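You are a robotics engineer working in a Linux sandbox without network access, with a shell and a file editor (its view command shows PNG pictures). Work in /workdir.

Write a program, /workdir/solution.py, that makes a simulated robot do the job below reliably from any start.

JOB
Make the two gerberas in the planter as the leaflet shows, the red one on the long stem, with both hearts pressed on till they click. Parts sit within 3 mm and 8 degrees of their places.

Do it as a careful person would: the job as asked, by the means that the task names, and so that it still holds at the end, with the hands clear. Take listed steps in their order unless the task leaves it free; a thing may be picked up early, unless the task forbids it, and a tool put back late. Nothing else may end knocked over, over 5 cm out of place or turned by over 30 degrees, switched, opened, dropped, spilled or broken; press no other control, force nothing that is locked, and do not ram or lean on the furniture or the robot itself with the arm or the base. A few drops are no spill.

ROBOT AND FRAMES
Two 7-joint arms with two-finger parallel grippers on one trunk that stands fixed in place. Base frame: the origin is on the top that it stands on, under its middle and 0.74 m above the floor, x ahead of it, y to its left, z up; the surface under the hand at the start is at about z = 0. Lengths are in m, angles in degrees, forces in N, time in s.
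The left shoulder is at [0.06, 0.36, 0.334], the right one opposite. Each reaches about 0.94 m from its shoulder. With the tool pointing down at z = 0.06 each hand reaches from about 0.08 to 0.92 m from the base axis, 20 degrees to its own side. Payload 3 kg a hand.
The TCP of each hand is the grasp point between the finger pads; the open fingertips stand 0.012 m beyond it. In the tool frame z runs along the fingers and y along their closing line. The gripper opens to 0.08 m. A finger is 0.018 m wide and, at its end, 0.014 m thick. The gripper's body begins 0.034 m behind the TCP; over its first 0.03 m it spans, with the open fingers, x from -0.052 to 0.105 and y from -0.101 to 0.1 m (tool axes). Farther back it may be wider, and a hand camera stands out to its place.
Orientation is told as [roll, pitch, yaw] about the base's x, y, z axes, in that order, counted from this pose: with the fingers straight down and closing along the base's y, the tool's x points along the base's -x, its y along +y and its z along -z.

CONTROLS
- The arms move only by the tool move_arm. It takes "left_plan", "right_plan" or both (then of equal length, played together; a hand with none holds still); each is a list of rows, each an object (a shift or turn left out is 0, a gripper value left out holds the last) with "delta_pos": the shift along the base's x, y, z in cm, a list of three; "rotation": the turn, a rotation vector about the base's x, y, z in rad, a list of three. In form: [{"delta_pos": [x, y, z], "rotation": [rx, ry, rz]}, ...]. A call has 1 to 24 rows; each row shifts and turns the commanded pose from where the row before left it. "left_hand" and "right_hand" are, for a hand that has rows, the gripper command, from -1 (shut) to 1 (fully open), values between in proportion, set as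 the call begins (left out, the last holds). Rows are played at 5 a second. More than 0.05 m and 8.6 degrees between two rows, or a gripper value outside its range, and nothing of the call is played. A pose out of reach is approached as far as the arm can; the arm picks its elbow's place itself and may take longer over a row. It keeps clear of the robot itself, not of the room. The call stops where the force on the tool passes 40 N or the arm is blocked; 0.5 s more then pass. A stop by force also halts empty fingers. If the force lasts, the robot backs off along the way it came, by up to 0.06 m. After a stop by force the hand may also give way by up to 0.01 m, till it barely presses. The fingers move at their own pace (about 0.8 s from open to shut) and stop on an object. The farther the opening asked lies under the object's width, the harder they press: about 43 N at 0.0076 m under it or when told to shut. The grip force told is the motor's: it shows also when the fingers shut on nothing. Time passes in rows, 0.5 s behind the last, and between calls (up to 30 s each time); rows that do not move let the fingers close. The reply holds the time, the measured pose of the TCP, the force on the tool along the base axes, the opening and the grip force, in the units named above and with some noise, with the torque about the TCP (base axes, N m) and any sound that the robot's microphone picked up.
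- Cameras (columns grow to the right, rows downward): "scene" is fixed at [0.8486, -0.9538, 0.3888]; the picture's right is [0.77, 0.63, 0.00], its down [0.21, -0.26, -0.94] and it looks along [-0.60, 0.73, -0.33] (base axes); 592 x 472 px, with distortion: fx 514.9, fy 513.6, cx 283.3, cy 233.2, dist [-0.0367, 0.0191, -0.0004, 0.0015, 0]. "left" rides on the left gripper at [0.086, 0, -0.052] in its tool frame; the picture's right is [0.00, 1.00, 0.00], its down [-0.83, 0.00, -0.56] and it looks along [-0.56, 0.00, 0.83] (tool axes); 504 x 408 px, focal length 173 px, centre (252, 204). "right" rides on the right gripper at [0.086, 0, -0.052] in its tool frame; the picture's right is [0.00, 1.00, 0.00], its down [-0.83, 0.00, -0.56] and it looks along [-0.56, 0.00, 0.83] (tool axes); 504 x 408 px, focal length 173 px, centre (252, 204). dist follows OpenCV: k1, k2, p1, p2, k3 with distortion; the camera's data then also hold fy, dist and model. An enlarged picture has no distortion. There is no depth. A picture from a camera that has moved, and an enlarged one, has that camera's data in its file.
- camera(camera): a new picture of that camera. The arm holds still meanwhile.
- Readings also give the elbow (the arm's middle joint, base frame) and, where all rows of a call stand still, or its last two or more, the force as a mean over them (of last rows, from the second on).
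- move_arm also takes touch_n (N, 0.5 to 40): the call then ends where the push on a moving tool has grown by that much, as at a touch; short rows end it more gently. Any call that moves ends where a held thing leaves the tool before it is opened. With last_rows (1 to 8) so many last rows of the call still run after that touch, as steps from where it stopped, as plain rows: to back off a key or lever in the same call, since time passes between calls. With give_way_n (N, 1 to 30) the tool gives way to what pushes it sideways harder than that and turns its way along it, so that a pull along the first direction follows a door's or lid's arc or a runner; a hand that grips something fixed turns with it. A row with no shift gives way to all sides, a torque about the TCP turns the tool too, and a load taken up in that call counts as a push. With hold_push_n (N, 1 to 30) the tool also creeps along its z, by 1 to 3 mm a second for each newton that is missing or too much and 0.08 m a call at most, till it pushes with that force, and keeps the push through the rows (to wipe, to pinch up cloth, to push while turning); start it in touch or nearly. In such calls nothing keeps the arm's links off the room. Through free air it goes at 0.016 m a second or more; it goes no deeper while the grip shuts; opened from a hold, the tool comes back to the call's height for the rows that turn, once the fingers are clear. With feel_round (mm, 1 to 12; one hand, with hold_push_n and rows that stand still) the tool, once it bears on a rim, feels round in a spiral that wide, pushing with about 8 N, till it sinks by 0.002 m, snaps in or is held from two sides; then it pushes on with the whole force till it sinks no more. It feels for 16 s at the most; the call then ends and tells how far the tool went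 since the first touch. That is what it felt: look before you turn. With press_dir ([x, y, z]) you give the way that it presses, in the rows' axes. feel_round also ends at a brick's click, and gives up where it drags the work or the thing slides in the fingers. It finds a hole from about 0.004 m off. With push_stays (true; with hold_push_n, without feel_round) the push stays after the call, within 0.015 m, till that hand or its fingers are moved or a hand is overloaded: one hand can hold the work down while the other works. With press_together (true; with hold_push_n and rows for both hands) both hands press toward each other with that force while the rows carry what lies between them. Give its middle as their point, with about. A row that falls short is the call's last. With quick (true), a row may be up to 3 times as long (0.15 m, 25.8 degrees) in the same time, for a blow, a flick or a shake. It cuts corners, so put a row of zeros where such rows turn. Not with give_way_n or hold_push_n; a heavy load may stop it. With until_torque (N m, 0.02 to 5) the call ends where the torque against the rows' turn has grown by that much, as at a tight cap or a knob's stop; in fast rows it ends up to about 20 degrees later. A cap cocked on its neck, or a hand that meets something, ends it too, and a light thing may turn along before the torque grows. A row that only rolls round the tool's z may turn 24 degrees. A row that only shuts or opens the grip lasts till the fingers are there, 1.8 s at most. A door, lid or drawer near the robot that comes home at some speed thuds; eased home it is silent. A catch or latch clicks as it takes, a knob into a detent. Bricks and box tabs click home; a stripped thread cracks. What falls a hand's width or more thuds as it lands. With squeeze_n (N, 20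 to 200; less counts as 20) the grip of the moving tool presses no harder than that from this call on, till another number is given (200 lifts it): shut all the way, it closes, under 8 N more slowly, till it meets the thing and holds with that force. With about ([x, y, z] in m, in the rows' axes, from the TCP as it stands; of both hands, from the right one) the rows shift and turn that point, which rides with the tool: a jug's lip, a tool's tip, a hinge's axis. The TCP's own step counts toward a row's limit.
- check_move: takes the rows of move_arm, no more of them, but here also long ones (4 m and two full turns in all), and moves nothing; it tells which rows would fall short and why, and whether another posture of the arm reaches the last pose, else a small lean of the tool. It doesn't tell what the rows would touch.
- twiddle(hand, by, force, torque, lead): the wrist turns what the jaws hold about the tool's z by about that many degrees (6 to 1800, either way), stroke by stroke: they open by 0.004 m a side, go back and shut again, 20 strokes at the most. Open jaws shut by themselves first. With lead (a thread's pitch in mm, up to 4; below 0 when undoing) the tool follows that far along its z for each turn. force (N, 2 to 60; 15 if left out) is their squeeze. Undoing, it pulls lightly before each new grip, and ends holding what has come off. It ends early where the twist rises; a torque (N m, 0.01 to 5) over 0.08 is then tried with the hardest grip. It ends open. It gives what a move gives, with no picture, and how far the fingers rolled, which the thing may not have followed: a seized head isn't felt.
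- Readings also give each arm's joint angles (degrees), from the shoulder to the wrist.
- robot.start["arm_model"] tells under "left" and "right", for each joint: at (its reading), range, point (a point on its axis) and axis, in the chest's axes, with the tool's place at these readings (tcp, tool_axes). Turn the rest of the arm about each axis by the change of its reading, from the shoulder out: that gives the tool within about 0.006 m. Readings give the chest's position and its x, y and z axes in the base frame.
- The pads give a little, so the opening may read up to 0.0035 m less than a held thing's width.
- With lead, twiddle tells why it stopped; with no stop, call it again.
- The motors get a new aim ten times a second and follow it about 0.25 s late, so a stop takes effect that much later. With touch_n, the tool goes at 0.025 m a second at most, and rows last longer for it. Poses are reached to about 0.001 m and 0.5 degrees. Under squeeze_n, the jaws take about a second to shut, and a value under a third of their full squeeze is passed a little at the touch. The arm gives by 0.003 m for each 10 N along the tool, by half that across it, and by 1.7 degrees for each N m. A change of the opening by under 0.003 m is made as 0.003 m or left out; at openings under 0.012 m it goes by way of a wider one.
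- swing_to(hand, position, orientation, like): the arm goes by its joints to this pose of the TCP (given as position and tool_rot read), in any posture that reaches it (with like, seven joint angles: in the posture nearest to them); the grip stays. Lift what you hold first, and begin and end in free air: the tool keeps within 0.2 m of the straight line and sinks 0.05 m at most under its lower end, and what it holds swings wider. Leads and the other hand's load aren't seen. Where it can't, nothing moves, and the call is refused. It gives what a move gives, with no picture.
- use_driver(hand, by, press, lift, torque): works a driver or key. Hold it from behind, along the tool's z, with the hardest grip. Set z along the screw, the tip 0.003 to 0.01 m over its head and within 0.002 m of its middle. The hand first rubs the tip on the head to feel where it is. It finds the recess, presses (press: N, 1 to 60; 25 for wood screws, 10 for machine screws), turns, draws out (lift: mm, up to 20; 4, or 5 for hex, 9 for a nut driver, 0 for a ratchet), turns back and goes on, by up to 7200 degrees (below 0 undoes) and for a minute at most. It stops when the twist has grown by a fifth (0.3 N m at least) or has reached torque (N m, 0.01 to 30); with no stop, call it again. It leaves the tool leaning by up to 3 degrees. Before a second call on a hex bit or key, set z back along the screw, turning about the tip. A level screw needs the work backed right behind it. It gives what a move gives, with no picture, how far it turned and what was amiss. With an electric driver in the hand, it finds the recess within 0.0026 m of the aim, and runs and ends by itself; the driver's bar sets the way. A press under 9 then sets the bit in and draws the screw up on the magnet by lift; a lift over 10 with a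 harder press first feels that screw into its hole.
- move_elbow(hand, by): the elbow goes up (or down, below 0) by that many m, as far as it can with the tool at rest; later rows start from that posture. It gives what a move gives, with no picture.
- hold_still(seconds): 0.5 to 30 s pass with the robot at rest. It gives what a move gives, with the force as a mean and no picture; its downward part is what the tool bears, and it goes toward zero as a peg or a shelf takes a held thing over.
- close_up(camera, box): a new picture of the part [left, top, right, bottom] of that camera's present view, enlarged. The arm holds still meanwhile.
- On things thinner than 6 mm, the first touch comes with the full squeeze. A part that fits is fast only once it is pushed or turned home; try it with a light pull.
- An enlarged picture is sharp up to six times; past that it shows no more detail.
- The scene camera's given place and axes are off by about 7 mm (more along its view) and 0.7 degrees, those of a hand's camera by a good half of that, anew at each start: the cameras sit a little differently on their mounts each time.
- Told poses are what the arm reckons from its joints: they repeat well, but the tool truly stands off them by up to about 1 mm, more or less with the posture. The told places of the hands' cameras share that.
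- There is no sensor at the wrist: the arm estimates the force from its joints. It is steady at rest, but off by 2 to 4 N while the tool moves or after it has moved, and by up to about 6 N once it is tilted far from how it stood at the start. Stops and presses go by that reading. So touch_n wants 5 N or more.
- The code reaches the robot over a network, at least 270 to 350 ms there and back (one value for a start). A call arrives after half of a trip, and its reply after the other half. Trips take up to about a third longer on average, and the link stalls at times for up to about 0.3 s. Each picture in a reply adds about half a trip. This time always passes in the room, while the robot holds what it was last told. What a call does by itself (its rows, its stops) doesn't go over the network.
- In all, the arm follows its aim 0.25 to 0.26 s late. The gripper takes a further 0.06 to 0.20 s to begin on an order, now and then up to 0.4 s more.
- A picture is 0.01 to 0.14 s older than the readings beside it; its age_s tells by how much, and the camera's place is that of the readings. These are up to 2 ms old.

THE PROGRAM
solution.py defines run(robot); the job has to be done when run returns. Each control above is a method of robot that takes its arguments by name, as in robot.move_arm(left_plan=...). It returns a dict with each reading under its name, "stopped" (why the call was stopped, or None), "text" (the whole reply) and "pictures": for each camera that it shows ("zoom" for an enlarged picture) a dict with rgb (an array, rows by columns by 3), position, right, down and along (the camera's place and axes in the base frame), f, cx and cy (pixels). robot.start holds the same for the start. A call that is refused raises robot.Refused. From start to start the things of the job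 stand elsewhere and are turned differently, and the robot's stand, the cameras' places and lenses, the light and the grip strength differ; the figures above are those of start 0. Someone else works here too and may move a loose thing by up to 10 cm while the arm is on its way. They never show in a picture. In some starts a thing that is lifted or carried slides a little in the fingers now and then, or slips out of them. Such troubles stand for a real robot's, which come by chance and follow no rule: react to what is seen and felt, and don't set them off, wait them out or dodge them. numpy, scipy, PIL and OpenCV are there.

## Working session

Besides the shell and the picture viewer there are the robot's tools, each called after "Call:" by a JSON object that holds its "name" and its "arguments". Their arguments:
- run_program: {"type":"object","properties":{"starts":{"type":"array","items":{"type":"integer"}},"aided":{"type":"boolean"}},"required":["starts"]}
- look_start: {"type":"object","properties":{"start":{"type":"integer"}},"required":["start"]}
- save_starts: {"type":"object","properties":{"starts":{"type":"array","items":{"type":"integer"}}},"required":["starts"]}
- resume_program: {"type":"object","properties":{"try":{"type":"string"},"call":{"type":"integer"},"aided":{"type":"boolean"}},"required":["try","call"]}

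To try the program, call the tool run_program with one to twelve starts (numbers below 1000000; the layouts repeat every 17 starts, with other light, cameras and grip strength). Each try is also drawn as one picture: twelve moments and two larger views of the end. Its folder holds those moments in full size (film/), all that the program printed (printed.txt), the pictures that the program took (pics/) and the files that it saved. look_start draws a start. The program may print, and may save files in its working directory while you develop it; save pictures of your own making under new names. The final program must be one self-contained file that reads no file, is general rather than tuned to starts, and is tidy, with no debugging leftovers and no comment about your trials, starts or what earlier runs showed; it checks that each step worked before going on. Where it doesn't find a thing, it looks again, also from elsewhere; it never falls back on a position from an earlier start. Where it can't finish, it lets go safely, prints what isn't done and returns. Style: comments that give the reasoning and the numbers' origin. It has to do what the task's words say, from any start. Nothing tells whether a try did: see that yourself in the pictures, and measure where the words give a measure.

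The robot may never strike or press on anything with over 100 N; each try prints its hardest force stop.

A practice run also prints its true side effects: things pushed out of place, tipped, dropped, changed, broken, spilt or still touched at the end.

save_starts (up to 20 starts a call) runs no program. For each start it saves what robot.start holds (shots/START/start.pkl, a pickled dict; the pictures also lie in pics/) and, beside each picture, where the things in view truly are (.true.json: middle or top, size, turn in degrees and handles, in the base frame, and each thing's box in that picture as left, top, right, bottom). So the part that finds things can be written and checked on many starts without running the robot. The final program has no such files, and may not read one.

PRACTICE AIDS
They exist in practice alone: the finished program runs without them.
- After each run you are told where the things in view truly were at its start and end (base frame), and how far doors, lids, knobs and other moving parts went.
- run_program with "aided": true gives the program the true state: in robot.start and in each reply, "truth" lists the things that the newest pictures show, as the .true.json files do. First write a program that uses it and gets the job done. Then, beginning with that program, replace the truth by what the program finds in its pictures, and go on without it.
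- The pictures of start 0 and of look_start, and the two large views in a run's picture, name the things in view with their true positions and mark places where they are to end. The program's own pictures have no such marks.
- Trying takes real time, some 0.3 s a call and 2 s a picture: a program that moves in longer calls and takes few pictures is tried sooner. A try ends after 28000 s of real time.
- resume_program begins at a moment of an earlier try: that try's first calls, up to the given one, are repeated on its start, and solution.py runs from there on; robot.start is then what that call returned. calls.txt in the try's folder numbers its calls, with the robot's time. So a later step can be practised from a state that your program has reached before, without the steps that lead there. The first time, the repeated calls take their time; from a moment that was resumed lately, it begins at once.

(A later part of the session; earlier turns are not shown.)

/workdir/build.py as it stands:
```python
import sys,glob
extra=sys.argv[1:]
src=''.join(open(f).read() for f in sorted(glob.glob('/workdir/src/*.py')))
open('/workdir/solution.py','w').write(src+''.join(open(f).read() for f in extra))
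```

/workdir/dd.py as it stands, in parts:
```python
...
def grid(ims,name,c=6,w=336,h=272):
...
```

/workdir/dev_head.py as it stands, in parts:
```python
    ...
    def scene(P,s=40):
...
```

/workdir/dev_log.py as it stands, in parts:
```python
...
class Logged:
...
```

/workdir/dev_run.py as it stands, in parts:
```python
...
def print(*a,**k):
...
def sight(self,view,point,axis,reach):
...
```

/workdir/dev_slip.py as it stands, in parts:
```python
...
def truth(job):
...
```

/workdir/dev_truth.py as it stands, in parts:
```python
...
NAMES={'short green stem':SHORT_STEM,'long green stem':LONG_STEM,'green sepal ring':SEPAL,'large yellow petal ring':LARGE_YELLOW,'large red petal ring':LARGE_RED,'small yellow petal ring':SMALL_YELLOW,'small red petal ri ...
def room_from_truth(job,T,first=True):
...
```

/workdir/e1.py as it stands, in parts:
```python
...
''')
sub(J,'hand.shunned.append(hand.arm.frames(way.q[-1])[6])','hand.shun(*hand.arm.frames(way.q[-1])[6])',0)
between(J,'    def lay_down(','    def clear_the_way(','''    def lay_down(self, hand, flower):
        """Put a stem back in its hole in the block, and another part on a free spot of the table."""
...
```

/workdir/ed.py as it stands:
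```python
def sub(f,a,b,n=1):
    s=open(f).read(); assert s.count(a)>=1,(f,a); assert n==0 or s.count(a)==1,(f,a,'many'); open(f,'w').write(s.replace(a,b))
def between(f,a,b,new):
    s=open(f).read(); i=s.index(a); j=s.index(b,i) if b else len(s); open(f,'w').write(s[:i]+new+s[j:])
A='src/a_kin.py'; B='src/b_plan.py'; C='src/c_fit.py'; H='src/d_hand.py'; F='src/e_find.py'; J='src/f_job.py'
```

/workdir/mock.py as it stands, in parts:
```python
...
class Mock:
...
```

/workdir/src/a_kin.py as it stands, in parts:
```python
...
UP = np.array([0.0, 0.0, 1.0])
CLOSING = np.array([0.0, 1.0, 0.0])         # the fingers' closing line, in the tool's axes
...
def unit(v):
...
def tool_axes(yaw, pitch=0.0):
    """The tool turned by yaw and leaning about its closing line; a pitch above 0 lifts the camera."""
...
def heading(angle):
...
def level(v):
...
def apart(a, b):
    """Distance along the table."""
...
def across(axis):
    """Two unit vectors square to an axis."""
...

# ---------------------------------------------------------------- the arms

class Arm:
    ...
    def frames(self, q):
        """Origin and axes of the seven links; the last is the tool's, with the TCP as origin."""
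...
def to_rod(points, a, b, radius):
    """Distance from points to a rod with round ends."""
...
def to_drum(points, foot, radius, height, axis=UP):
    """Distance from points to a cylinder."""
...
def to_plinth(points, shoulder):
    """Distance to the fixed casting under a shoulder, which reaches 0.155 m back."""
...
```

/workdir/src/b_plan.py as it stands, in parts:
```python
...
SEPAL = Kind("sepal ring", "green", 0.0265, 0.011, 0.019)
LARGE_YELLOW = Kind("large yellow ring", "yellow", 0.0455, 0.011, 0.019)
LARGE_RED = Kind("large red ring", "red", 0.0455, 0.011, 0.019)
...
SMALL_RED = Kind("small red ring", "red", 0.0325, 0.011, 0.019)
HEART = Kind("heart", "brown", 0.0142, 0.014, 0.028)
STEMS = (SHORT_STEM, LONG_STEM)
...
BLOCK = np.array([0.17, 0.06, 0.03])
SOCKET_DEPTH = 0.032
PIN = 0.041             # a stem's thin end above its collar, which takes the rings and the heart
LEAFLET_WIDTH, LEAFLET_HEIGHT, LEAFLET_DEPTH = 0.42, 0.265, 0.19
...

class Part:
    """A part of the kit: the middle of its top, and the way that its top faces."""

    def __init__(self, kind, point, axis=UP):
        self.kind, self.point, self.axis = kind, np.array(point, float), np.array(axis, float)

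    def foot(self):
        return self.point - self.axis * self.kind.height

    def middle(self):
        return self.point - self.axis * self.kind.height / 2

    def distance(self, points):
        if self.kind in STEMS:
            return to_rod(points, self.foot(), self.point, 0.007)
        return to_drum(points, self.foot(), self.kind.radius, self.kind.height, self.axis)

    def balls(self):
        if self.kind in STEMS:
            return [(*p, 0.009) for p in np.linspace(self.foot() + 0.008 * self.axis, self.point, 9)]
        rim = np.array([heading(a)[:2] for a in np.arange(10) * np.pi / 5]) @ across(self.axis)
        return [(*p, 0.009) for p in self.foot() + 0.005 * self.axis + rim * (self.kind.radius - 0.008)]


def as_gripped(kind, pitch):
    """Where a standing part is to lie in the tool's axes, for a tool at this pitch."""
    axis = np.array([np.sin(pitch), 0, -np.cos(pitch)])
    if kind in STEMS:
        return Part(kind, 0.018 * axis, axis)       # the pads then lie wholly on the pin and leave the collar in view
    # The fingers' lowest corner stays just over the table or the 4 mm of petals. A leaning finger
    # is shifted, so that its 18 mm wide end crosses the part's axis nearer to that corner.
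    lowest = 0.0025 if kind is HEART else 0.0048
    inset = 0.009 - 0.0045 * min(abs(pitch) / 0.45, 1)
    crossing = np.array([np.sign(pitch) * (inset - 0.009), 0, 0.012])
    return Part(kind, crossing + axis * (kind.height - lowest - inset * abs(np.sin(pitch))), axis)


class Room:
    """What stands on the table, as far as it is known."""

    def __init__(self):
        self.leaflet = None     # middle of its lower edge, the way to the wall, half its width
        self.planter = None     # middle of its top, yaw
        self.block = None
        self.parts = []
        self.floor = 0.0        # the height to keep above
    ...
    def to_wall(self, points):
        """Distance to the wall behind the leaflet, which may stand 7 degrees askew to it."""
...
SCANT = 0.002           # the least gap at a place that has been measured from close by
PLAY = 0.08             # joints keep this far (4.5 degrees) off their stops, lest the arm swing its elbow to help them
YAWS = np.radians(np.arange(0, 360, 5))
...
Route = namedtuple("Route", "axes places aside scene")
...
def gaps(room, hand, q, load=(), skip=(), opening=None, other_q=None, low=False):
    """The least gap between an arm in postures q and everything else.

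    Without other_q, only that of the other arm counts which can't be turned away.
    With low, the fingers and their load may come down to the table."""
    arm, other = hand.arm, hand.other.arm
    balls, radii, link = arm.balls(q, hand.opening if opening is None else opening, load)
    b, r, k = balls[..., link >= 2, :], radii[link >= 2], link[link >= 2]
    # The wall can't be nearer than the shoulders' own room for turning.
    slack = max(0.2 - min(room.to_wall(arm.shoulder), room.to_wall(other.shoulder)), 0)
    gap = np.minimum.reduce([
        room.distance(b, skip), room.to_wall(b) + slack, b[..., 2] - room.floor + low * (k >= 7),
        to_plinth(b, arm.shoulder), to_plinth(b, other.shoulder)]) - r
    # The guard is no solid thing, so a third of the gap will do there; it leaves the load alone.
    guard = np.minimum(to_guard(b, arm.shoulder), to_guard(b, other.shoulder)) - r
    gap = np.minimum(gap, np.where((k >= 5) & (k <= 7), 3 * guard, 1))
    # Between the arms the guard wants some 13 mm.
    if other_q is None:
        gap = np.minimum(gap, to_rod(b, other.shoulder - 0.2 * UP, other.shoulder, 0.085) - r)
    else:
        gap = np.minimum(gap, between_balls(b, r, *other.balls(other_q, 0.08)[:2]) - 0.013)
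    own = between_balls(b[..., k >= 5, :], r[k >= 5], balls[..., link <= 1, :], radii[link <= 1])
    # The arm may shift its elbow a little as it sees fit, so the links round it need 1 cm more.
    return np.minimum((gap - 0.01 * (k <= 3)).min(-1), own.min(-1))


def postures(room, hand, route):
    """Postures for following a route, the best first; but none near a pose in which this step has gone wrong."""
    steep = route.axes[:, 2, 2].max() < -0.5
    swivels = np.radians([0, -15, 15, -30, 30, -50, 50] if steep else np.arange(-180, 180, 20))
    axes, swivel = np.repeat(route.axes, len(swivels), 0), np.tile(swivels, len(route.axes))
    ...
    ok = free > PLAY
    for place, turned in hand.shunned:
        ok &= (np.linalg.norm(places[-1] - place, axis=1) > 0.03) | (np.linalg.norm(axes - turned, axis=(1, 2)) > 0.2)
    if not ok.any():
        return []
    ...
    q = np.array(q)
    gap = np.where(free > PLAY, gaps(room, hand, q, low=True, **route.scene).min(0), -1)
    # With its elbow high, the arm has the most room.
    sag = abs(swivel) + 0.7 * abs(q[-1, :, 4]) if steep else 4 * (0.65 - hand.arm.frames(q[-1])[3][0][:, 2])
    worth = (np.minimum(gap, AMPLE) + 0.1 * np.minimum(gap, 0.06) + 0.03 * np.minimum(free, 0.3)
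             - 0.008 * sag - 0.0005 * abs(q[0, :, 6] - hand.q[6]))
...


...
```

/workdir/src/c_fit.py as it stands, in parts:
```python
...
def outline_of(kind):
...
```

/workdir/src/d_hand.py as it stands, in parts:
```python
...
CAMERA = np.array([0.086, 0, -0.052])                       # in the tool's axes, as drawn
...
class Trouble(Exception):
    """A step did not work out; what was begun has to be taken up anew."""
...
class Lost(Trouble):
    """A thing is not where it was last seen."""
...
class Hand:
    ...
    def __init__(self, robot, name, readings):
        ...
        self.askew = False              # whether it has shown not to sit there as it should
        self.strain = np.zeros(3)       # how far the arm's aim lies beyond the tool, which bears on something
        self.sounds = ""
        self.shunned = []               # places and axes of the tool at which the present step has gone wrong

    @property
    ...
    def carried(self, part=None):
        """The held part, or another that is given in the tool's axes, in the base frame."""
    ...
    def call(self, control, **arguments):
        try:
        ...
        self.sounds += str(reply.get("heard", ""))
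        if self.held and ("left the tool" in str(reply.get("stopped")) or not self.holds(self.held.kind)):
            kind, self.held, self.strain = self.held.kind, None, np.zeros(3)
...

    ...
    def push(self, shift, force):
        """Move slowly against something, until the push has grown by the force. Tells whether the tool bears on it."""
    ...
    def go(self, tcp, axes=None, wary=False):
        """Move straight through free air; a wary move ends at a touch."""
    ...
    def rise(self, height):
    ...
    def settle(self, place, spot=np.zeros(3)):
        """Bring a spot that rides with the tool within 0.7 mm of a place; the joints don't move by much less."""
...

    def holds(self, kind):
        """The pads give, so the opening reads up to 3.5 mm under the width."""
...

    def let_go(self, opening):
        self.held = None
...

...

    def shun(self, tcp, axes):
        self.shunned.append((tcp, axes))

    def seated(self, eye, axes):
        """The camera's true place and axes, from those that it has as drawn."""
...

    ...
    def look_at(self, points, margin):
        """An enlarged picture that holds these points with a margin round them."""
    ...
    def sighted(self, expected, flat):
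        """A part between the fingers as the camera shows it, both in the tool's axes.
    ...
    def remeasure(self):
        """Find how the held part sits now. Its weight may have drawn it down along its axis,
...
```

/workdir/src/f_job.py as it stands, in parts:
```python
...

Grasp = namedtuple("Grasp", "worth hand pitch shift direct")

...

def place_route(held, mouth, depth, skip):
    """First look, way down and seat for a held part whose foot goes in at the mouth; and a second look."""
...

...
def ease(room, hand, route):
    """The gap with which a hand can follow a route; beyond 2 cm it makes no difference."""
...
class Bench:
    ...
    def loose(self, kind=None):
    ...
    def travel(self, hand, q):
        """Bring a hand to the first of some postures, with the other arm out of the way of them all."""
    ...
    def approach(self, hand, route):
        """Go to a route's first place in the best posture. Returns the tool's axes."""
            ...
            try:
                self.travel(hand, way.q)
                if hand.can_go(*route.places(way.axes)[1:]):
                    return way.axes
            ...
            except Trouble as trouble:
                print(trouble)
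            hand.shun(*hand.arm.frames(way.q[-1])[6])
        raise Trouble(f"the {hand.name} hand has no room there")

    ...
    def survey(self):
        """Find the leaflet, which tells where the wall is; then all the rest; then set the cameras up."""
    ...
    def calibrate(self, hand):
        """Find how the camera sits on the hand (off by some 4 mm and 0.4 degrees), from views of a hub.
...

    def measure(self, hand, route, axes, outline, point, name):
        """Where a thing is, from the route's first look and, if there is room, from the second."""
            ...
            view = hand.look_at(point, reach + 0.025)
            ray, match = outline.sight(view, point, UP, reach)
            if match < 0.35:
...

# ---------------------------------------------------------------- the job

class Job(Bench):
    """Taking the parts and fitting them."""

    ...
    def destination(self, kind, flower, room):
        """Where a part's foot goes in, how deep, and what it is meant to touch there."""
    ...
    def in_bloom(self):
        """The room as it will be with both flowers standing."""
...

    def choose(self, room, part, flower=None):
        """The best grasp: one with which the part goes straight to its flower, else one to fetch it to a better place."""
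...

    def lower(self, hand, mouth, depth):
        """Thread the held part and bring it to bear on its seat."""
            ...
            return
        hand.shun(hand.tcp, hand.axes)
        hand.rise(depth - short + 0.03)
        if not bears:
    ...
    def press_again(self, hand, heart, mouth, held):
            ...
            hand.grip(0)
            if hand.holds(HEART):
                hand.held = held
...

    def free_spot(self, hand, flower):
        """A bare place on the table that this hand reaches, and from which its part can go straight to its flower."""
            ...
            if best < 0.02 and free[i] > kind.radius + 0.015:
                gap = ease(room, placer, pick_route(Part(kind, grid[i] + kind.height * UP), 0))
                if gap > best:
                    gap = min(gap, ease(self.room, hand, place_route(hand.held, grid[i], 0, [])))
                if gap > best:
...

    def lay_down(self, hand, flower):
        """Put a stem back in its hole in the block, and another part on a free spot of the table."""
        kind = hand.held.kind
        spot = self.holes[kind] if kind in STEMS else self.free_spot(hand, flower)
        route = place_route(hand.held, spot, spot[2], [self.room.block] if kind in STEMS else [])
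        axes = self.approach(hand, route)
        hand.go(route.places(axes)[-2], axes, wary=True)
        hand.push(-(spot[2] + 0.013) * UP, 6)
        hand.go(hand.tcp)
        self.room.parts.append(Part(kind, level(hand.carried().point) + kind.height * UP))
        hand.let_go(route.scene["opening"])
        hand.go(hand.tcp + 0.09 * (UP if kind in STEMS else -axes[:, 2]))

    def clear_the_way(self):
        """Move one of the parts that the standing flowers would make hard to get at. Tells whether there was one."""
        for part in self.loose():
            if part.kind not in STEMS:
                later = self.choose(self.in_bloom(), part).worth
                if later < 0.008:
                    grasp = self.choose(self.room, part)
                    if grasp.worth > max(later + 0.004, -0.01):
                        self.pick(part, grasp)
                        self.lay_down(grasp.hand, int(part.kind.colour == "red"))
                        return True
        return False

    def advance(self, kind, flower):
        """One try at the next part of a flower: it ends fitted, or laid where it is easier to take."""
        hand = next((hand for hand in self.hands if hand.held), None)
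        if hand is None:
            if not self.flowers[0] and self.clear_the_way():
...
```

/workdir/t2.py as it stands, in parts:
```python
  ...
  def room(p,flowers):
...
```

```bash
cd /workdir; rm -rf src_bak2; cp -r src src_bak2; cat > x1.py <<'E'
from ed import *
# ---- geometry
sub(A,'''# ---------------------------------------------------------------- the arms
''','''def tipped(axis):
    """A rotation that takes the upright to an axis."""
    return np.column_stack([*across(axis), axis])


# ---------------------------------------------------------------- the arms
''')
# ---- parts
between(B,'class Part:','class Room:','''class Part:
    """A part of the kit: the middle of its top, and the way that its top faces."""

    def __init__(self, kind, point, axis=UP):
        self.kind, self.point, self.axis = kind, np.array(point, float), np.array(axis, float)
        self.width = kind.width     # between the fingers
        self.sure = True            # false after a fall or a move, until it has been looked at from close by

    def foot(self):
        return self.point - self.axis * self.kind.height

    def middle(self):
        return self.point - self.axis * self.kind.height / 2

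    def stands(self):
        """Whether it is as the kit lays it out: upright, with its foot at the table."""
        return self.axis[2] > 0.999 and self.foot()[2] < 0.001

    def distance(self, points):
        if self.kind in STEMS:
            return to_rod(points, self.foot(), self.point, 0.007)
        return np.minimum(to_drum(points, self.foot(), self.kind.width / 2, self.kind.height, self.axis),
                          to_drum(points, self.foot(), self.kind.radius, PETALS, self.axis))

    def balls(self):
        if self.kind in STEMS:
            return [(*p, 0.009) for p in np.linspace(self.foot() + 0.008 * self.axis, self.point, 9)]
        rim = np.array([heading(a)[:2] for a in np.arange(10) * np.pi / 5]) @ across(self.axis)
        return [(*p, 0.009) for p in self.foot() + 0.005 * self.axis + rim * (self.kind.radius - 0.008)]


def upright_pitch(held):
    """The tool's pitch at which a held part stands upright."""
    return np.arctan2(held.axis[0], -held.axis[2])


def as_gripped(kind, pitch, shift=0.0, lowest=None):
    """Where a standing part is to lie in the tool's axes, for a tool at this pitch.

    With a shift along the closing line, the hand keeps off something and one finger sweeps the part in."""
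    axis = np.array([np.sin(pitch), 0, -np.cos(pitch)])
    if kind in STEMS:
        return Part(kind, 0.018 * axis, axis)       # the pads then lie wholly on the pin and leave the collar in view
    # The fingers' lowest corner stays just over the table or the petals. A leaning finger
    # is shifted, so that its 18 mm wide end crosses the part's axis nearer to that corner.
    lowest = lowest or (0.0025 if kind is HEART else PETALS + 0.0008)
    inset = 0.009 - 0.0045 * min(abs(pitch) / 0.45, 1)
    crossing = np.array([np.sign(pitch) * (inset - 0.009), shift, 0.012])
    return Part(kind, crossing + axis * (kind.height - lowest - inset * abs(np.sin(pitch))), axis)


def by_the_rim(kind, pitch):
    """The same for a part that is upside down or on its side, and is taken across its whole width.
    The pitch is again that at which it would stand upright."""
    axis = np.array([np.sin(pitch), 0, -np.cos(pitch)])
    if abs(pitch) > 2.2:
        held = Part(kind, as_gripped(kind, pitch - np.pi * np.sign(pitch), lowest=0.0022).foot(), axis)
    else:
        behind = kind.height / 2 if kind in STEMS + (HEART,) else kind.height - PETALS / 2
        held = Part(kind, np.array([0, 0, 0.007]) + behind * axis, axis)
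    held.width = min(2 * kind.radius, WIDEST) if kind not in STEMS else 0.008
    if 2 * kind.radius > WIDEST:
        # A large ring is wider than the jaws open, so the fingers' edges take it off its middle.
        outward = np.sign(pitch) * np.cross(axis, CLOSING)
        held.point += outward * (np.sqrt(kind.radius ** 2 - (WIDEST / 2) ** 2) + 0.009)
    return held


''')
sub(B,'''PIN = 0.041 ''','''PETALS = 0.004          # how thick a ring is beside its hub
WIDEST = 0.073          # what the open jaws pass round with 3.5 mm to spare on each side
PIN = 0.041 ''')
sub(B,'''    """Postures for following a route, the best first; but none near a pose in which this step has gone wrong."""
    steep = route.axes[:, 2, 2].max() < -0.5''','''    """Postures for following a route, the best first."""
    steep = (route.axes[:, 2, 2] < -0.5).all()''')
sub(B,'''    for place, turned in hand.shunned:
        ok &= (np.linalg.norm(places[-1] - place, axis=1) > 0.03) | (np.linalg.norm(axes - turned, axis=(1, 2)) > 0.2)
''','')
sub(B,'''    gap = np.where(free > PLAY, gaps(room, hand, q, low=True, **route.scene).min(0), -1)
''','''    gap = np.where(free > PLAY, np.minimum(gaps(room, hand, q, low=True, **route.scene).min(0), 0.06), -1)
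    # Where this step has gone wrong before, and within some 25 degrees of that, the gap is trusted less.
    for place, turned in hand.shunned:
        alike = np.exp(-(np.linalg.norm(axes - turned, axis=(1, 2)) / 0.6) ** 2)
        gap *= 0.25 ** (alike * (np.linalg.norm(places[-1, ok] - place, axis=1) < 0.03))
''')
sub(B,"0.1 * np.minimum(gap, 0.06) +","0.1 * gap +")
# ---- hand
sub(H,'''        self.shunned = []               # places and axes of the tool at which the present step has gone wrong
''','''        self.bound_for = None           # the tool's place and axes at the end of the route that it follows
        self.shunned = []               # such ends at which the present step has gone wrong
''')
sub(H,"or not self.holds(self.held.kind)):","or self.opening < 0.4 * self.held.width):")
between(H,'    def holds(','    def let_go','''    def holds(self, width):
        """The pads give, so the opening reads up to 3.5 mm under the width."""
        return -0.0036 < self.opening - width < 0.003

''')
between(H,'    def shun(','    def seated','''    def shun(self):
        if self.bound_for:
            self.shunned.append(self.bound_for)
        self.bound_for = None

''')
# ---- routes
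between(J,'Grasp = namedtuple','def place_route','''# held: where the part is to lie in the tool's axes. laying: the tool's pitch for laying it down; None if it goes to its flower.
Grasp = namedtuple("Grasp", "worth hand held laying")

PLACING_PITCHES = (0, 0.25, 0.5)            # a lowered camera would see the held part too flat
FETCHING_PITCHES = PLACING_PITCHES + (-0.18, -0.35, 0.68, 0.85)     # beyond these the hand meets the table

# For fallen parts: the pitch at which the part would be upright in the grip, and that at which it is let go.
# A ring that is let go at up to 72 degrees from upright falls the right way; for that the tool has to come level.
RING_TURNS = ((1.2, 0.85), (1.6, 0.85), (-1.2, -0.35), (2, 0.85), (-1.55, -0.35), (2.4, 1.2), (2.77, 1.52), (2.94, 1.69))
# A heart would roll away from such a fall. It is set down gently, first on its edge and from there on its base.
HEART_TURNS = ((-0.75, -0.35), (1.2, 0.85), (1.5, 0.85), (-1.05, -0.35), (-2.29, -0.38), (2.77, 0.85), (2.4, 0.85))
# Where there is no room for these, the part is first moved as it lies.
MOVES = ((np.pi, 0), (-2.89, 0.25), (2.94, -0.2), (-2.64, 0.5), (2.79, -0.35), (-2.29, 0.85))
SIDE_MOVES = ((1.57, 0), (-1.57, 0), (2.07, 0.5), (-1.07, 0.5))


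def camera_side(axes):
    return np.cross(UP, axes[..., 1])


def pick_route(part, held, under=()):
    """First look, way in and grip; and a second look from where the camera is nearly above the part."""
    camera = np.linalg.norm(np.cross(CAMERA - held.point, held.axis))
    opening = min(held.width + 0.014 + 2 * abs(held.point[1]), 0.08)

    def places(axes):
        away = part.axis if part.kind in STEMS and part.axis[2] > 0.7 else -axes[..., 2]
        return [part.point - axes @ held.point + distance * away for distance in (0.1, 0.06, 0.03, 0)]

    def aside(axes):
        return places(axes)[-1] + 0.04 * UP - (camera - 0.025) * camera_side(axes)

    # However the part lies, the hand has to come from above and keep its fingertips off the table.
    axes = tipped(part.axis) @ tool_axes(YAWS, upright_pitch(held))
    tips = places(axes)[-1][:, 2] + (axes[:, 2] * [1, 0, 1]) @ [0, 0, 0.012] - abs(axes[:, 2, :2]) @ [0.009, opening / 2 + 0.014]
    # The part may lie close to others without harm, as it only rises from among them.
    load = [(x, y, z, radius - 0.02) for x, y, z, radius in held.balls() if part.kind not in STEMS]
    return Route(axes[(axes[:, 2, 2] < -0.6) & (tips > 0.001)], places, aside, dict(load=load, skip=[part, *under], opening=opening))


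def laying_route(held, spot, pitch):
    """The way down to a spot of the table, as far as the part or else the wrist allows, and the way off."""
    up = tool_axes(0, pitch)[2]
    cos = abs(held.axis @ up)
    ends = (held.foot(), held.point) if held.kind in STEMS + (HEART,) else (held.foot(), held.foot() + PETALS * held.axis)
    lowest = min(min(end @ up for end in ends) - held.kind.radius * np.sqrt(max(1 - cos * cos, 0)), held.point @ up)
    # The wrist is up to 0.055 m thick round the tool's axis, from 0.14 to 0.3 m behind the TCP.
    height = max(-lowest, 0.065 + 0.14 * up[2], 0.065 + 0.3 * up[2]) if pitch > 1 else -lowest

    def places(axes):
        rest = spot - level(axes @ held.middle()) + height * UP
        # A ring that has toppled against the hand slides down when that draws back.
        off = [rest - 0.07 * unit(level(axes[..., 2])) + 0.005 * UP] if pitch > 1 else []
        return [rest + 0.08 * UP, rest + 0.01 * UP, rest] + off

    return Route(tool_axes(YAWS, pitch), places, None, dict(load=held.balls(), opening=min(held.width + 0.014, 0.08)))


''')
sub(J,"(axes[:, 2] * [1, 0, 1]) @ [0, 0, 0.012]","0.012 * axes[:, 2, 2]")
sub(J,'''            try:
                self.travel(hand, way.q)''','''            hand.bound_for = hand.arm.frames(way.q[-1])[6]
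            try:
                self.travel(hand, way.q)''')
sub(J,'''                print(trouble)
            hand.shun(*hand.arm.frames(way.q[-1])[6])
''','''                print(trouble)
            hand.shun()
''')
sub(J,"        hand.shun(*hand.arm.frames(way.q[-1])[6])\n        rolls","        hand.shunned.append(hand.arm.frames(way.q[-1])[6])\n        rolls")
sub(J,"def measure(self, hand, route, axes, outline, point, name):","def measure(self, hand, route, axes, outline, point, name, axis=UP):")
sub(J,"ray, match = outline.sight(view, point, UP, reach)","ray, match = outline.sight(view, point, axis, reach)")
sub(J,'''

# ---------------------------------------------------------------- the job
''','''
    def viewpoints(self, hand, place, skip):
        """Three postures from which the camera sees a place plainly and from well apart, and what they are worth."""
        ways = [way for out, above in ((0.13, 0.25), (0.2, 0.22), (0.15, 0.35), (0.03, 0.33)) for way in postures(
            self.room, hand, Route(tool_axes(YAWS[::3]), lambda axes: [place + axes @ ([out, 0, -above] - CAMERA)], None, dict(opening=0.08)))]
        if not ways:
            return 0, []
        eyes = np.array([hand.arm.frames(way.q[0])[6][0] + way.axes @ CAMERA for way in ways])
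        patch = place + 0.005 * UP + 0.015 * np.array([heading(a) for a in np.arange(5) * 0.4 * np.pi])
        lines = patch[:, None] + (eyes[:, None] - patch)[:, :, None] * np.linspace(0.02, 0.7, 50)[:, None]
        plain = (self.room.distance(lines, skip).min(-1) > 0.002).mean(-1)
        worth, sights, chosen = 1 + plain + 15 * np.array([way.worth for way in ways]), unit(eyes - place), []
        for _ in range(3):
            best = worth.argmax()
            chosen.append((worth[best], ways[best].q))
            worth = worth * np.minimum(np.linalg.norm(sights - sights[best], axis=1) / 0.7, 1)
        return sum(worth for worth, _ in chosen), [q for _, q in chosen]

    def look_round(self, place, reach, skip=()):
        """Enlarged views of all within reach of a place, from three sides."""
        (_, stations), hand = max(((self.viewpoints(hand, place, skip), hand) for hand in self.hands),
                                  key=lambda option: option[0][0] + 0.1 * (option[1] not in self.resting) + option[1].calibrated)
        views = []
        hand.grip(0.08)
        for q in sorted(stations, key=lambda q: q[0, 6]):
            self.travel(hand, q)
            views.append(hand.look_at(place, reach))
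        return views


# ---------------------------------------------------------------- the job
''')
between(J,'    def choose(','    def lower(','''    def supports(self, part):
        """The planter or the block, if a part lies on top of it."""
        return [box for box in (self.room.planter, self.room.block) if box and part.middle()[2] > box[0][2]
                and part.kind not in STEMS and abs(part.axis[2]) > 0.97]

    def choose(self, room, part, flower=None):
        """The best grasp: one with which the part goes straight to its flower, else one to fetch it to a better place."""
        direct, fetch, placing = [], [], []
        for shift in (0, 0.021, -0.021):
            for pitch in FETCHING_PITCHES:
                for hand in self.hands:
                    # An upright tool grips best, and a hand that is at work already saves a change of arms.
                    cost = 0.008 * abs(pitch) + 0.15 * abs(shift) + 0.0005 * (hand in self.resting)
                    held = as_gripped(part.kind, pitch, shift)
                    taking = ease(room, hand, pick_route(part, held, self.supports(part)))
                    fetch.append(Grasp(taking - cost, hand, held, pitch))
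                    if flower is not None and pitch in PLACING_PITCHES and not shift:
                        fitting = ease(room, hand, place_route(held, *self.destination(part.kind, flower, room)))
                        direct.append(Grasp(min(taking, fitting) - cost, hand, held, None))
                        placing.append(fitting - cost)
                if max(grasp.worth for grasp in direct or fetch) > 0.018 - 0.008 * abs(pitch):
                    break
            if part.kind in STEMS or max(grasp.worth for grasp in fetch) > 0.012:
                break
        best, fetch = (max(grasps, key=lambda grasp: grasp.worth) for grasps in (direct or fetch, fetch))
        return best if part.kind in STEMS or best.worth > min(fetch.worth, max(placing, default=1)) - 0.005 else fetch

    def choose_turn(self, part):
        """The best grasp for a part that doesn't face up."""
        kind, grasps = part.kind, []
        turns = [(by_the_rim(kind, pitch), laying) for pitch, laying in (HEART_TURNS if kind is HEART else RING_TURNS)]
        moves = [(by_the_rim(kind, pitch), laying) for pitch, laying in (SIDE_MOVES if abs(part.axis[2]) < 0.7 else MOVES)]
        if 2 * kind.radius > WIDEST and part.axis[2] < -0.97:
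            turns = turns[-1:]      # more steeply, the finger's edge would pass over the rim
        for head_start, options in ((0.02, turns), (0, moves)):
            for rank, (held, laying) in enumerate(options):
                for hand in self.hands:
                    taking = ease(self.room, hand, pick_route(part, held, self.supports(part)))
                    grasps.append(Grasp(min(taking, 0.006) + head_start - 0.0005 * rank - 0.0001 * (hand in self.resting), hand, held, laying))
        return max(grasps, key=lambda grasp: grasp.worth)

    def pick(self, part, grasp):
        hand, kind, route = grasp.hand, part.kind, pick_route(part, grasp.held, self.supports(part))
        if not hand.calibrated:
            self.calibrate(hand)
        hand.grip(route.scene["opening"])
        axes = self.approach(hand, route)
        # A part that doesn't face up has just been measured from three sides, and is taken as it was found.
        faces_up = part.axis[2] > 0.7
        if faces_up:
            part.point = self.measure(hand, route, axes, outline_of(kind), part.point, kind.name, part.axis)
        first, _, near, grip = route.places(axes)
        try:
            hand.go(near, axes, wary=True)
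            hand.go(grip, wary=True)
            hand.settle(grip)
            held = Part(kind, (part.point - hand.tcp) @ hand.axes, part.axis @ hand.axes)
            hand.held = self.close_in_sight(hand, held) if faces_up else self.close_on_rim(hand, held, grasp.held.width)
        except Trouble as trouble:
            part.sure = False
            hand.grip(route.scene["opening"])
            hand.go(hand.tcp + first - grip)
            raise Lost(str(trouble)) from None
        hand.askew = not part.stands()
        self.room.parts.remove(part)
        hand.go(first)
        if kind in STEMS:
            if part.stands():
                self.holes[kind] = level(part.point) + BLOCK[2] * UP
            hand.remeasure()

    @staticmethod
    def close_in_sight(hand, expected):
        """Close the fingers on a part, watching how it shifts. Returns it in the tool's axes."""
        seen = hand.sighted(expected, expected.axis)
        if np.linalg.norm(seen.point - expected.point) > 0.003:
            raise Trouble(f"the {seen.kind.name} has moved")
        # Seen this flat, an outline's small errors count for more; they drop out of the part's later shifts.
        hand.bias = expected.point - seen.point
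        hand.grip(0)
        if not hand.holds(seen.width):
            raise Trouble(f"the fingers missed the {seen.kind.name}")
        expected.point[1] = 0
        held = hand.sighted(expected, expected.axis)
        held.point += hand.bias
        return held

    @staticmethod
    def close_on_rim(hand, held, width):
        hand.grip(0)
        if hand.opening < 0.75 * width - 0.002:
            raise Trouble(f"the fingers missed the {held.kind.name}")
        held.point[1], held.width = 0, hand.opening
        return held

''')
sub(J,"        hand.shun(hand.tcp, hand.axes)\n","")
sub(J,"if hand.holds(HEART):","if hand.holds(HEART.width):")
sub(J,"def free_spot(self, hand, flower):","def free_spot(self, hand, flower, pitch):")
sub(J,"pick_route(Part(kind, grid[i] + kind.height * UP), 0))","pick_route(Part(kind, grid[i] + kind.height * UP), as_gripped(kind, 0)))")
sub(J,"place_route(hand.held, grid[i], 0, [])","laying_route(hand.held, grid[i], pitch)")
between(J,'    def lay_down(','    def clear_the_way','''    def lay_down(self, hand, flower):
        """Put the held part on a free spot of the table, with the tool at the pitch chosen for that."""
        kind, pitch = hand.held.kind, hand.laying
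        route = laying_route(hand.held, self.free_spot(hand, flower, pitch), pitch)
        axes = self.approach(hand, route)
        _, near, rest, *off = route.places(axes)
        hand.go(near, axes, wary=True)
        hand.push(rest - near - (0 if off else 0.004) * UP, 6)
        hand.go(hand.tcp)
        part = Part(kind, level(hand.carried().middle()) + kind.height * UP)
        part.sure = hand.carried().axis[2] > 0.98
        self.room.parts.append(part)
        hand.let_go(route.scene["opening"])
        for place in off:
            hand.go(place)
        hand.rise(0.08)

    def put_back(self, hand):
        """Stand the held stem in its hole in the block again."""
        kind = hand.held.kind
        route = place_route(hand.held, self.holes[kind], BLOCK[2], [self.room.block])
        axes = self.approach(hand, route)
        hand.go(route.places(axes)[-2], axes, wary=True)
        hand.push(-(BLOCK[2] + 0.013) * UP, 6)
        hand.go(hand.tcp)
        self.room.parts.append(Part(kind, level(hand.carried().point) + kind.height * UP))
        hand.let_go(route.scene["opening"])
        hand.rise(0.09)

''')
sub(J,"        hand.askew = not part.stands()\n","        hand.askew = not part.stands()\n        hand.laying = upright_pitch(hand.held) if grasp.laying is None else grasp.laying\n")
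sub(H,"        self.strain = np.zeros(3)       # how far","        self.laying = 0.0               # the tool's pitch for laying it down\n        self.strain = np.zeros(3)       # how far")
E
python3 x1.py && cat > q9.py <<'E'
from mock import *
import sys
for s in map(int,sys.argv[1:]):
    m=Mock(s); job=Job(m); T=truth(s); room_from_truth(job,T); job.room.parts=job.in_bloom().parts
    for kind,th,ph in ((SEPAL,2.77,1.52),(SMALL_RED,2.77,1.52),(LARGE_RED,2.94,1.69),(HEART,-2.29,-.38),(HEART,2.77,.85)):
        out=[]
        for h in job.hands:
            h.held=by_the_rim(kind,th); t0=time.time()
            try:
                sp=job.free_spot(h,0,ph); r=laying_route(h.held,sp,ph); w=postures(job.room,h,r)[0]; out.append('%s gap %.3f z %.3f %.0fs'%(sp[:2].round(2),w.gap,r.places(w.axes)[2][2],time.time()-t0))
            except Trouble as e: out.append('NONE %.0fs'%(time.time()-t0))
            h.held=None
        print(s,kind.name[:9],*out,sep=' | ')
E
python3 q9.py 0 5 6
```

```text
0 | sepal rin | [0.31 0.09] gap 0.004 z 0.058 19s | [ 0.41 -0.25] gap 0.004 z 0.058 22sTraceback (most recent call last):
  File "/workdir/q9.py", line 10, in <module>
    sp=job.free_spot(h,0,ph); r=laying_route(h.held,sp,ph); w=postures(job.room,h,r)[0]; out.append('%s gap %.3f z %.3f %.0fs'%(sp[:2].round(2),w.gap,r.places(w.axes)[2][2],time.time()-t0))
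  File "src/f_job.py", line 600, in free_spot
    target = self.destination(kind, flower, room)
  File "src/f_job.py", line 384, in destination
    rings = [step[flower] for step in STEPS].index(kind) - 1
            ~~~~~~~~~~~~~~~~~~~~~~~~~~~~~~~~~~~~~~^^^^^^
ValueError: Kind(name='small red ring', colour='red', radius=0.0325, height=0.011, width=0.019) is not in list
```

```bash
cd /workdir; cat > x1.py <<'E'
from ed import *
between(B,'    gap = np.minimum.reduce([\n        room.distance(b, skip)','    # The guard is no','''    gap = np.minimum.reduce([room.distance(b, skip), room.to_wall(b) + slack,
                             to_plinth(b, arm.shoulder), to_plinth(b, other.shoulder)]) - r
    # The table's height is certain, and so is the hand's at the end of a route.
    height = b[..., 2] - room.floor - r
    gap = np.minimum(gap, np.where(low & (k >= 5), 3 * height - 2 * SCANT + (k >= 7), height))
''')
sub(J,"max(-lowest, 0.065 + 0.14 * up[2], 0.065 + 0.3 * up[2])","max(-lowest, 0.066 + 0.06 * up[2], 0.066 + 0.22 * up[2])")
sub(J,"    # The wrist is up to 0.055 m thick round the tool's axis, from 0.14 to 0.3 m behind the TCP.","    # Hand and wrist reach up to 0.057 m below a level tool, from 0.06 to 0.22 m behind the TCP.")
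E
python3 x1.py; sed -i 's/SMALL_RED/SMALL_YELLOW/;s/LARGE_RED/LARGE_YELLOW/' q9.py; python3 q9.py 0 5 6
```

```text
0 | sepal rin | [0.31 0.09] gap 0.005 z 0.063 19s | [ 0.41 -0.32] gap 0.023 z 0.063 5s
0 | small yel | [0.31 0.09] gap 0.005 z 0.063 14s | [ 0.41 -0.32] gap 0.023 z 0.063 6s
0 | large yel | NONE 6s | [ 0.14 -0.12] gap 0.015 z 0.092 7s
0 | heart | [ 0.17 -0.12] gap 0.024 z 0.025 1s | [ 0.17 -0.12] gap 0.035 z 0.025 1s
0 | heart | [ 0.11 -0.08] gap 0.029 z 0.020 2s | [ 0.11 -0.08] gap 0.024 z 0.020 3s
5 | sepal rin | [0.31 0.12] gap 0.020 z 0.063 28s | [ 0.41 -0.29] gap 0.023 z 0.063 2s
5 | small yel | [0.31 0.12] gap 0.020 z 0.063 18s | [ 0.41 -0.29] gap 0.023 z 0.063 2s
5 | large yel | [0.31 0.12] gap 0.015 z 0.092 8s | [ 0.41 -0.29] gap 0.032 z 0.092 1s
5 | heart | [ 0.11 -0.08] gap 0.036 z 0.025 2s | [ 0.41 -0.29] gap 0.038 z 0.025 1s
5 | heart | [ 0.14 -0.12] gap 0.022 z 0.020 3s | [ 0.41 -0.29] gap 0.027 z 0.020 1s
6 | sepal rin | [ 0.11 -0.12] gap 0.023 z 0.063 2s | [ 0.14 -0.08] gap 0.023 z 0.063 2s
6 | small yel | [ 0.11 -0.15] gap 0.023 z 0.063 2s | [ 0.14 -0.08] gap 0.023 z 0.063 1s
6 | large yel | [ 0.11 -0.15] gap 0.022 z 0.092 2s | [ 0.14 -0.08] gap 0.032 z 0.092 1s
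6 | heart | [0.48 0.36] gap 0.035 z 0.025 2s | [ 0.14 -0.08] gap 0.033 z 0.025 1s
6 | heart | [0.48 0.36] gap 0.030 z 0.020 2s | [ 0.14 -0.08] gap 0.029 z 0.020 1s
```

```bash
cd /workdir; cat > dev_turn.py <<'E'

def note(*a): print(*a,file=LOG[0].file,flush=True)
LOG=[]
def run(robot):
    L=Logged(robot); LOG.append(L); job=Job(L); job.survey(); room=job.room; data=[]
    rng=np.random.default_rng(int(abs(room.planter[0][0])*1e6))
    pack=lambda v:dict(jpg=cv2.imencode('.png',v.rgb)[1],eye=v.eye,axes=v.axes,f=v.f,middle=v.middle)
    def state(): return dict(leaflet=room.leaflet,planter=room.planter,block=room.block,parts=[(p.kind.name,p.point,p.axis) for p in room.parts])
    def look(part,hand,way=None):
        kind=part.kind; room.parts.remove(part); at=part.middle()
        tt=[t for t in L.camera(camera=hand.name)['truth']+L.camera(camera='scene')['truth'] if NAMES.get(t['name']) is kind and not any(apart(np.array(t['centre']),p.middle())<.008 for p in job.loose(kind))]
        if not tt: print('gone'); return
        t=min(tt,key=lambda t:apart(np.array(t['centre']),at)); c=np.array(t['centre'])
        print('  ',kind.name,'went %.3f'%apart(c,at),c,'tilt',t['tilt'],'yaw',t['yaw'])
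        aim=level(c)+rng.normal(0,.01,3)*[1,1,0]+.02*UP
        d=dict(kind=kind.name,truth=t,at=at,mode='turn',state=state(),aim=aim); room.parts.append(part); part.point=c+kind.height/2*UP
        d['views']=[pack(v) for v in job.look_round(aim,kind.radius+.05,[part])]; data.append(d); pickle.dump((data,[]),open('drop.pkl','wb'))
        a=np.radians(t['tilt']); part.axis=np.cos(a)*UP+np.sin(a)*(way if way is not None else heading(0)); part.point=c+part.axis*kind.height/2; d['axis']=part.axis; part.sure=True
        return part
    def move(part,g):
        print(part.kind.name,g.hand.name,'worth %.3f'%g.worth,'grip %.2f lay %.2f'%(upright_pitch(g.held),g.laying))
        job.pick(part,g); h=g.hand; print('   width',h.opening); pitch=upright_pitch(h.held); job.lay_down(h,int(part.kind.colour=='red'))
        return look(room.parts[-1],h,camera_side(h.axes)*np.sign(np.sin(pitch-g.laying)))
    for kind in (SMALL_RED,SEPAL,LARGE_YELLOW,HEART):
        try:
            pitch,lay=(-.35,1.55) if kind is not HEART else (.85,-.38)
            held=as_gripped(kind,pitch); w,_,hand,part=max((ease(room,h,pick_route(p,held))+.002*(h.name=='right'),rng.random(),h,p) for h in job.hands for p in job.loose(kind))
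            part=move(part,Grasp(w,hand,held,lay))
            if kind is HEART and part and part.axis[2]<.7:
                held=by_the_rim(kind,1.15); w,hand=max((ease(room,h,pick_route(part,held))+.002*(h.name=='right'),h) for h in job.hands)
                held2=by_the_rim(kind,1.95); part=move(part,Grasp(w,hand,held2 if ease(room,hand,pick_route(part,held2))>0 else by_the_rim(kind,2.2),-.38))
            for _ in range(3):
                if part and part.axis[2]<.7: part=move(part,job.choose_turn(part))
        except Trouble as e:
            print('trouble',e)
            for h in job.hands:
                if h.held: h.let_go(.08); h.rise(.08)
E
python3 build.py dev_truth.py dev_log.py dev_turn.py
```

```text
(no output)
```

Call:
{"name": "run_program", "arguments": {"starts": [40,39], "aided": true}}

```text
start 40: the program ran to its end; ended at 466 s after 263 calls; force stops 0; side effects: none; picture: runs/027_start40/film.png
truly, at the start (base frame, m): stick planter middle [0.178, 0.099, 0.026], turned -9.0 degrees; long green stem middle [0.379, 0.311, 0.083], turned 17.0 degrees; green sepal ring middle [0.431, 0.079, 0.006], turned 108.0 degrees; large red petal ring middle [0.344, 0.482, 0.006], turned 13.0 degrees; small red petal ring middle [0.353, -0.175, 0.006], turned -68.0 degrees; short green stem middle [0.408, 0.215, 0.066], turned 17.0 degrees; green sepal ring middle [0.245, -0.044, 0.006], turned -161.0 degrees; large yellow petal ring middle [0.405, -0.017, 0.006], turned -175.0 degrees; small yellow petal ring middle [0.272, 0.214, 0.006], turned 127.0 degrees; brown flower heart middle [0.119, 0.228, 0.007], turned -49.0 degrees; brown flower heart middle [0.199, -0.25, 0.007], turned 85.0 degrees; pen pot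 middle [0.69, -0.398, 0.049], turned -76.0 degrees; leaflet middle [0.664, 0.119, 0.133], turned -91.0 degrees; stem block middle [0.393, 0.263, 0.015], turned -73.0 degrees
truly, at the end (base frame, m): stick planter middle [0.178, 0.099, 0.026], turned -9.0 degrees; green sepal ring middle [0.133, -0.133, 0.006], turned 155.0 degrees; small red petal ring middle [0.308, -0.13, 0.006], turned 25.0 degrees; short green stem middle [0.408, 0.215, 0.066], turned 17.0 degrees; green sepal ring middle [0.245, -0.044, 0.006], turned -161.0 degrees; large yellow petal ring middle [0.355, 0.054, 0.006], turned -59.0 degrees; small yellow petal ring middle [0.272, 0.214, 0.006], turned 127.0 degrees; brown flower heart middle [0.119, 0.228, 0.007], turned -49.0 degrees; brown flower heart middle [0.436, -0.108, 0.007], turned -161.0 degrees; stem block middle [0.393, 0.263, 0.015], turned -73.0 degrees; leaflet middle [0.664, 0.119, 0.133], turned -91.0 degrees
small red ring right worth 0.022 grip -0.35 lay 1.55
   width 0.018
   small red ring went 0.066 [ 0.308 -0.13   0.006] tilt 0 yaw 25.0
sepal ring right worth 0.022 grip -0.35 lay 1.55
   width 0.0173
   sepal ring went 0.112 [ 0.029 -0.101  0.006] tilt 180 yaw 125.0
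sepal ring left worth 0.023 grip 2.77 lay 1.52
   width 0.0508
   sepal ring went 0.031 [ 0.133 -0.133  0.006] tilt 0 yaw 155.0
large yellow ring right worth 0.022 grip -0.35 lay 1.55
   width 0.0173
   large yellow ring went 0.041 [0.371 0.013 0.043] tilt 90 yaw 23.0
large yellow ring right worth 0.026 grip 1.20 lay 0.85
trouble the fingers missed the large yellow ring
heart right worth 0.022 grip 0.85 lay -0.38
   width 0.0262
   heart went 0.026 [ 0.436 -0.108  0.007] tilt 180 yaw -161.0
heart right worth -0.998 grip 2.20 lay -0.38
trouble the right hand has no room there

start 39: the program ran to its end; ended at 379 s after 205 calls; force stops 0; side effects: none; picture: runs/027_start39/film.png
truly, at the start (base frame, m): stick planter middle [0.238, -0.271, 0.026], turned 91.0 degrees; long green stem middle [0.349, -0.09, 0.083], turned 23.0 degrees; green sepal ring middle [0.063, -0.226, 0.006], turned -173.0 degrees; large red petal ring middle [0.225, -0.024, 0.006], turned 129.0 degrees; small red petal ring middle [0.489, -0.402, 0.006], turned -55.0 degrees; short green stem middle [0.388, -0.182, 0.066], turned 23.0 degrees; green sepal ring middle [0.344, -0.386, 0.006], turned 138.0 degrees; large yellow petal ring middle [0.61, -0.256, 0.006], turned -123.0 degrees; small yellow petal ring middle [0.29, 0.22, 0.006], turned -169.0 degrees; brown flower heart middle [0.085, 0.016, 0.007], turned -164.0 degrees; brown flower heart middle [0.477, -0.206, 0.007], turned 111.0 degrees; leaflet middle [0.596, 0.008, 0.133], turned -45.0 degrees; stem block middle [0.368, -0.136, 0.015], turned -67.0 degrees
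truly, at the end (base frame, m): stick planter middle [0.238, -0.271, 0.026], turned 91.0 degrees; long green stem middle [0.349, -0.09, 0.083], turned 23.0 degrees; green sepal ring middle [0.063, -0.226, 0.006], turned -173.0 degrees; large red petal ring middle [0.225, -0.024, 0.006], turned 129.0 degrees; small red petal ring middle [0.512, -0.272, 0.006], turned -17.0 degrees; short green stem middle [0.388, -0.182, 0.066], turned 23.0 degrees; green sepal ring middle [0.38, -0.327, 0.006], turned -135.0 degrees; large yellow petal ring middle [0.505, -0.132, 0.006], turned -45.0 degrees; small yellow petal ring middle [0.29, 0.22, 0.006], turned -169.0 degrees; brown flower heart middle [0.085, 0.016, 0.007], turned -164.0 degrees; brown flower heart middle [0.133, -0.079, 0.007], turned 175.0 degrees; stem block middle [0.368, -0.136, 0.015], turned -67.0 degrees
small red ring right worth 0.022 grip -0.35 lay 1.55
   width 0.0178
   small red ring went 0.060 [ 0.512 -0.272  0.006] tilt 0 yaw -17.0
sepal ring right worth 0.022 grip -0.35 lay 1.55
   width 0.0172
   sepal ring went 0.029 [ 0.38  -0.327  0.006] tilt 0 yaw -135.0
large yellow ring right worth 0.022 grip -0.35 lay 1.55
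   width 0.0176
   large yellow ring went 0.043 [ 0.502 -0.154  0.006] tilt 176 yaw -42.0
large yellow ring right worth 0.023 grip 2.94 lay 1.69
trouble the fingers missed the large yellow ring
heart right worth 0.004 grip 0.85 lay -0.38
   width 0.0262
trouble the right hand did not get there: out of reach
```

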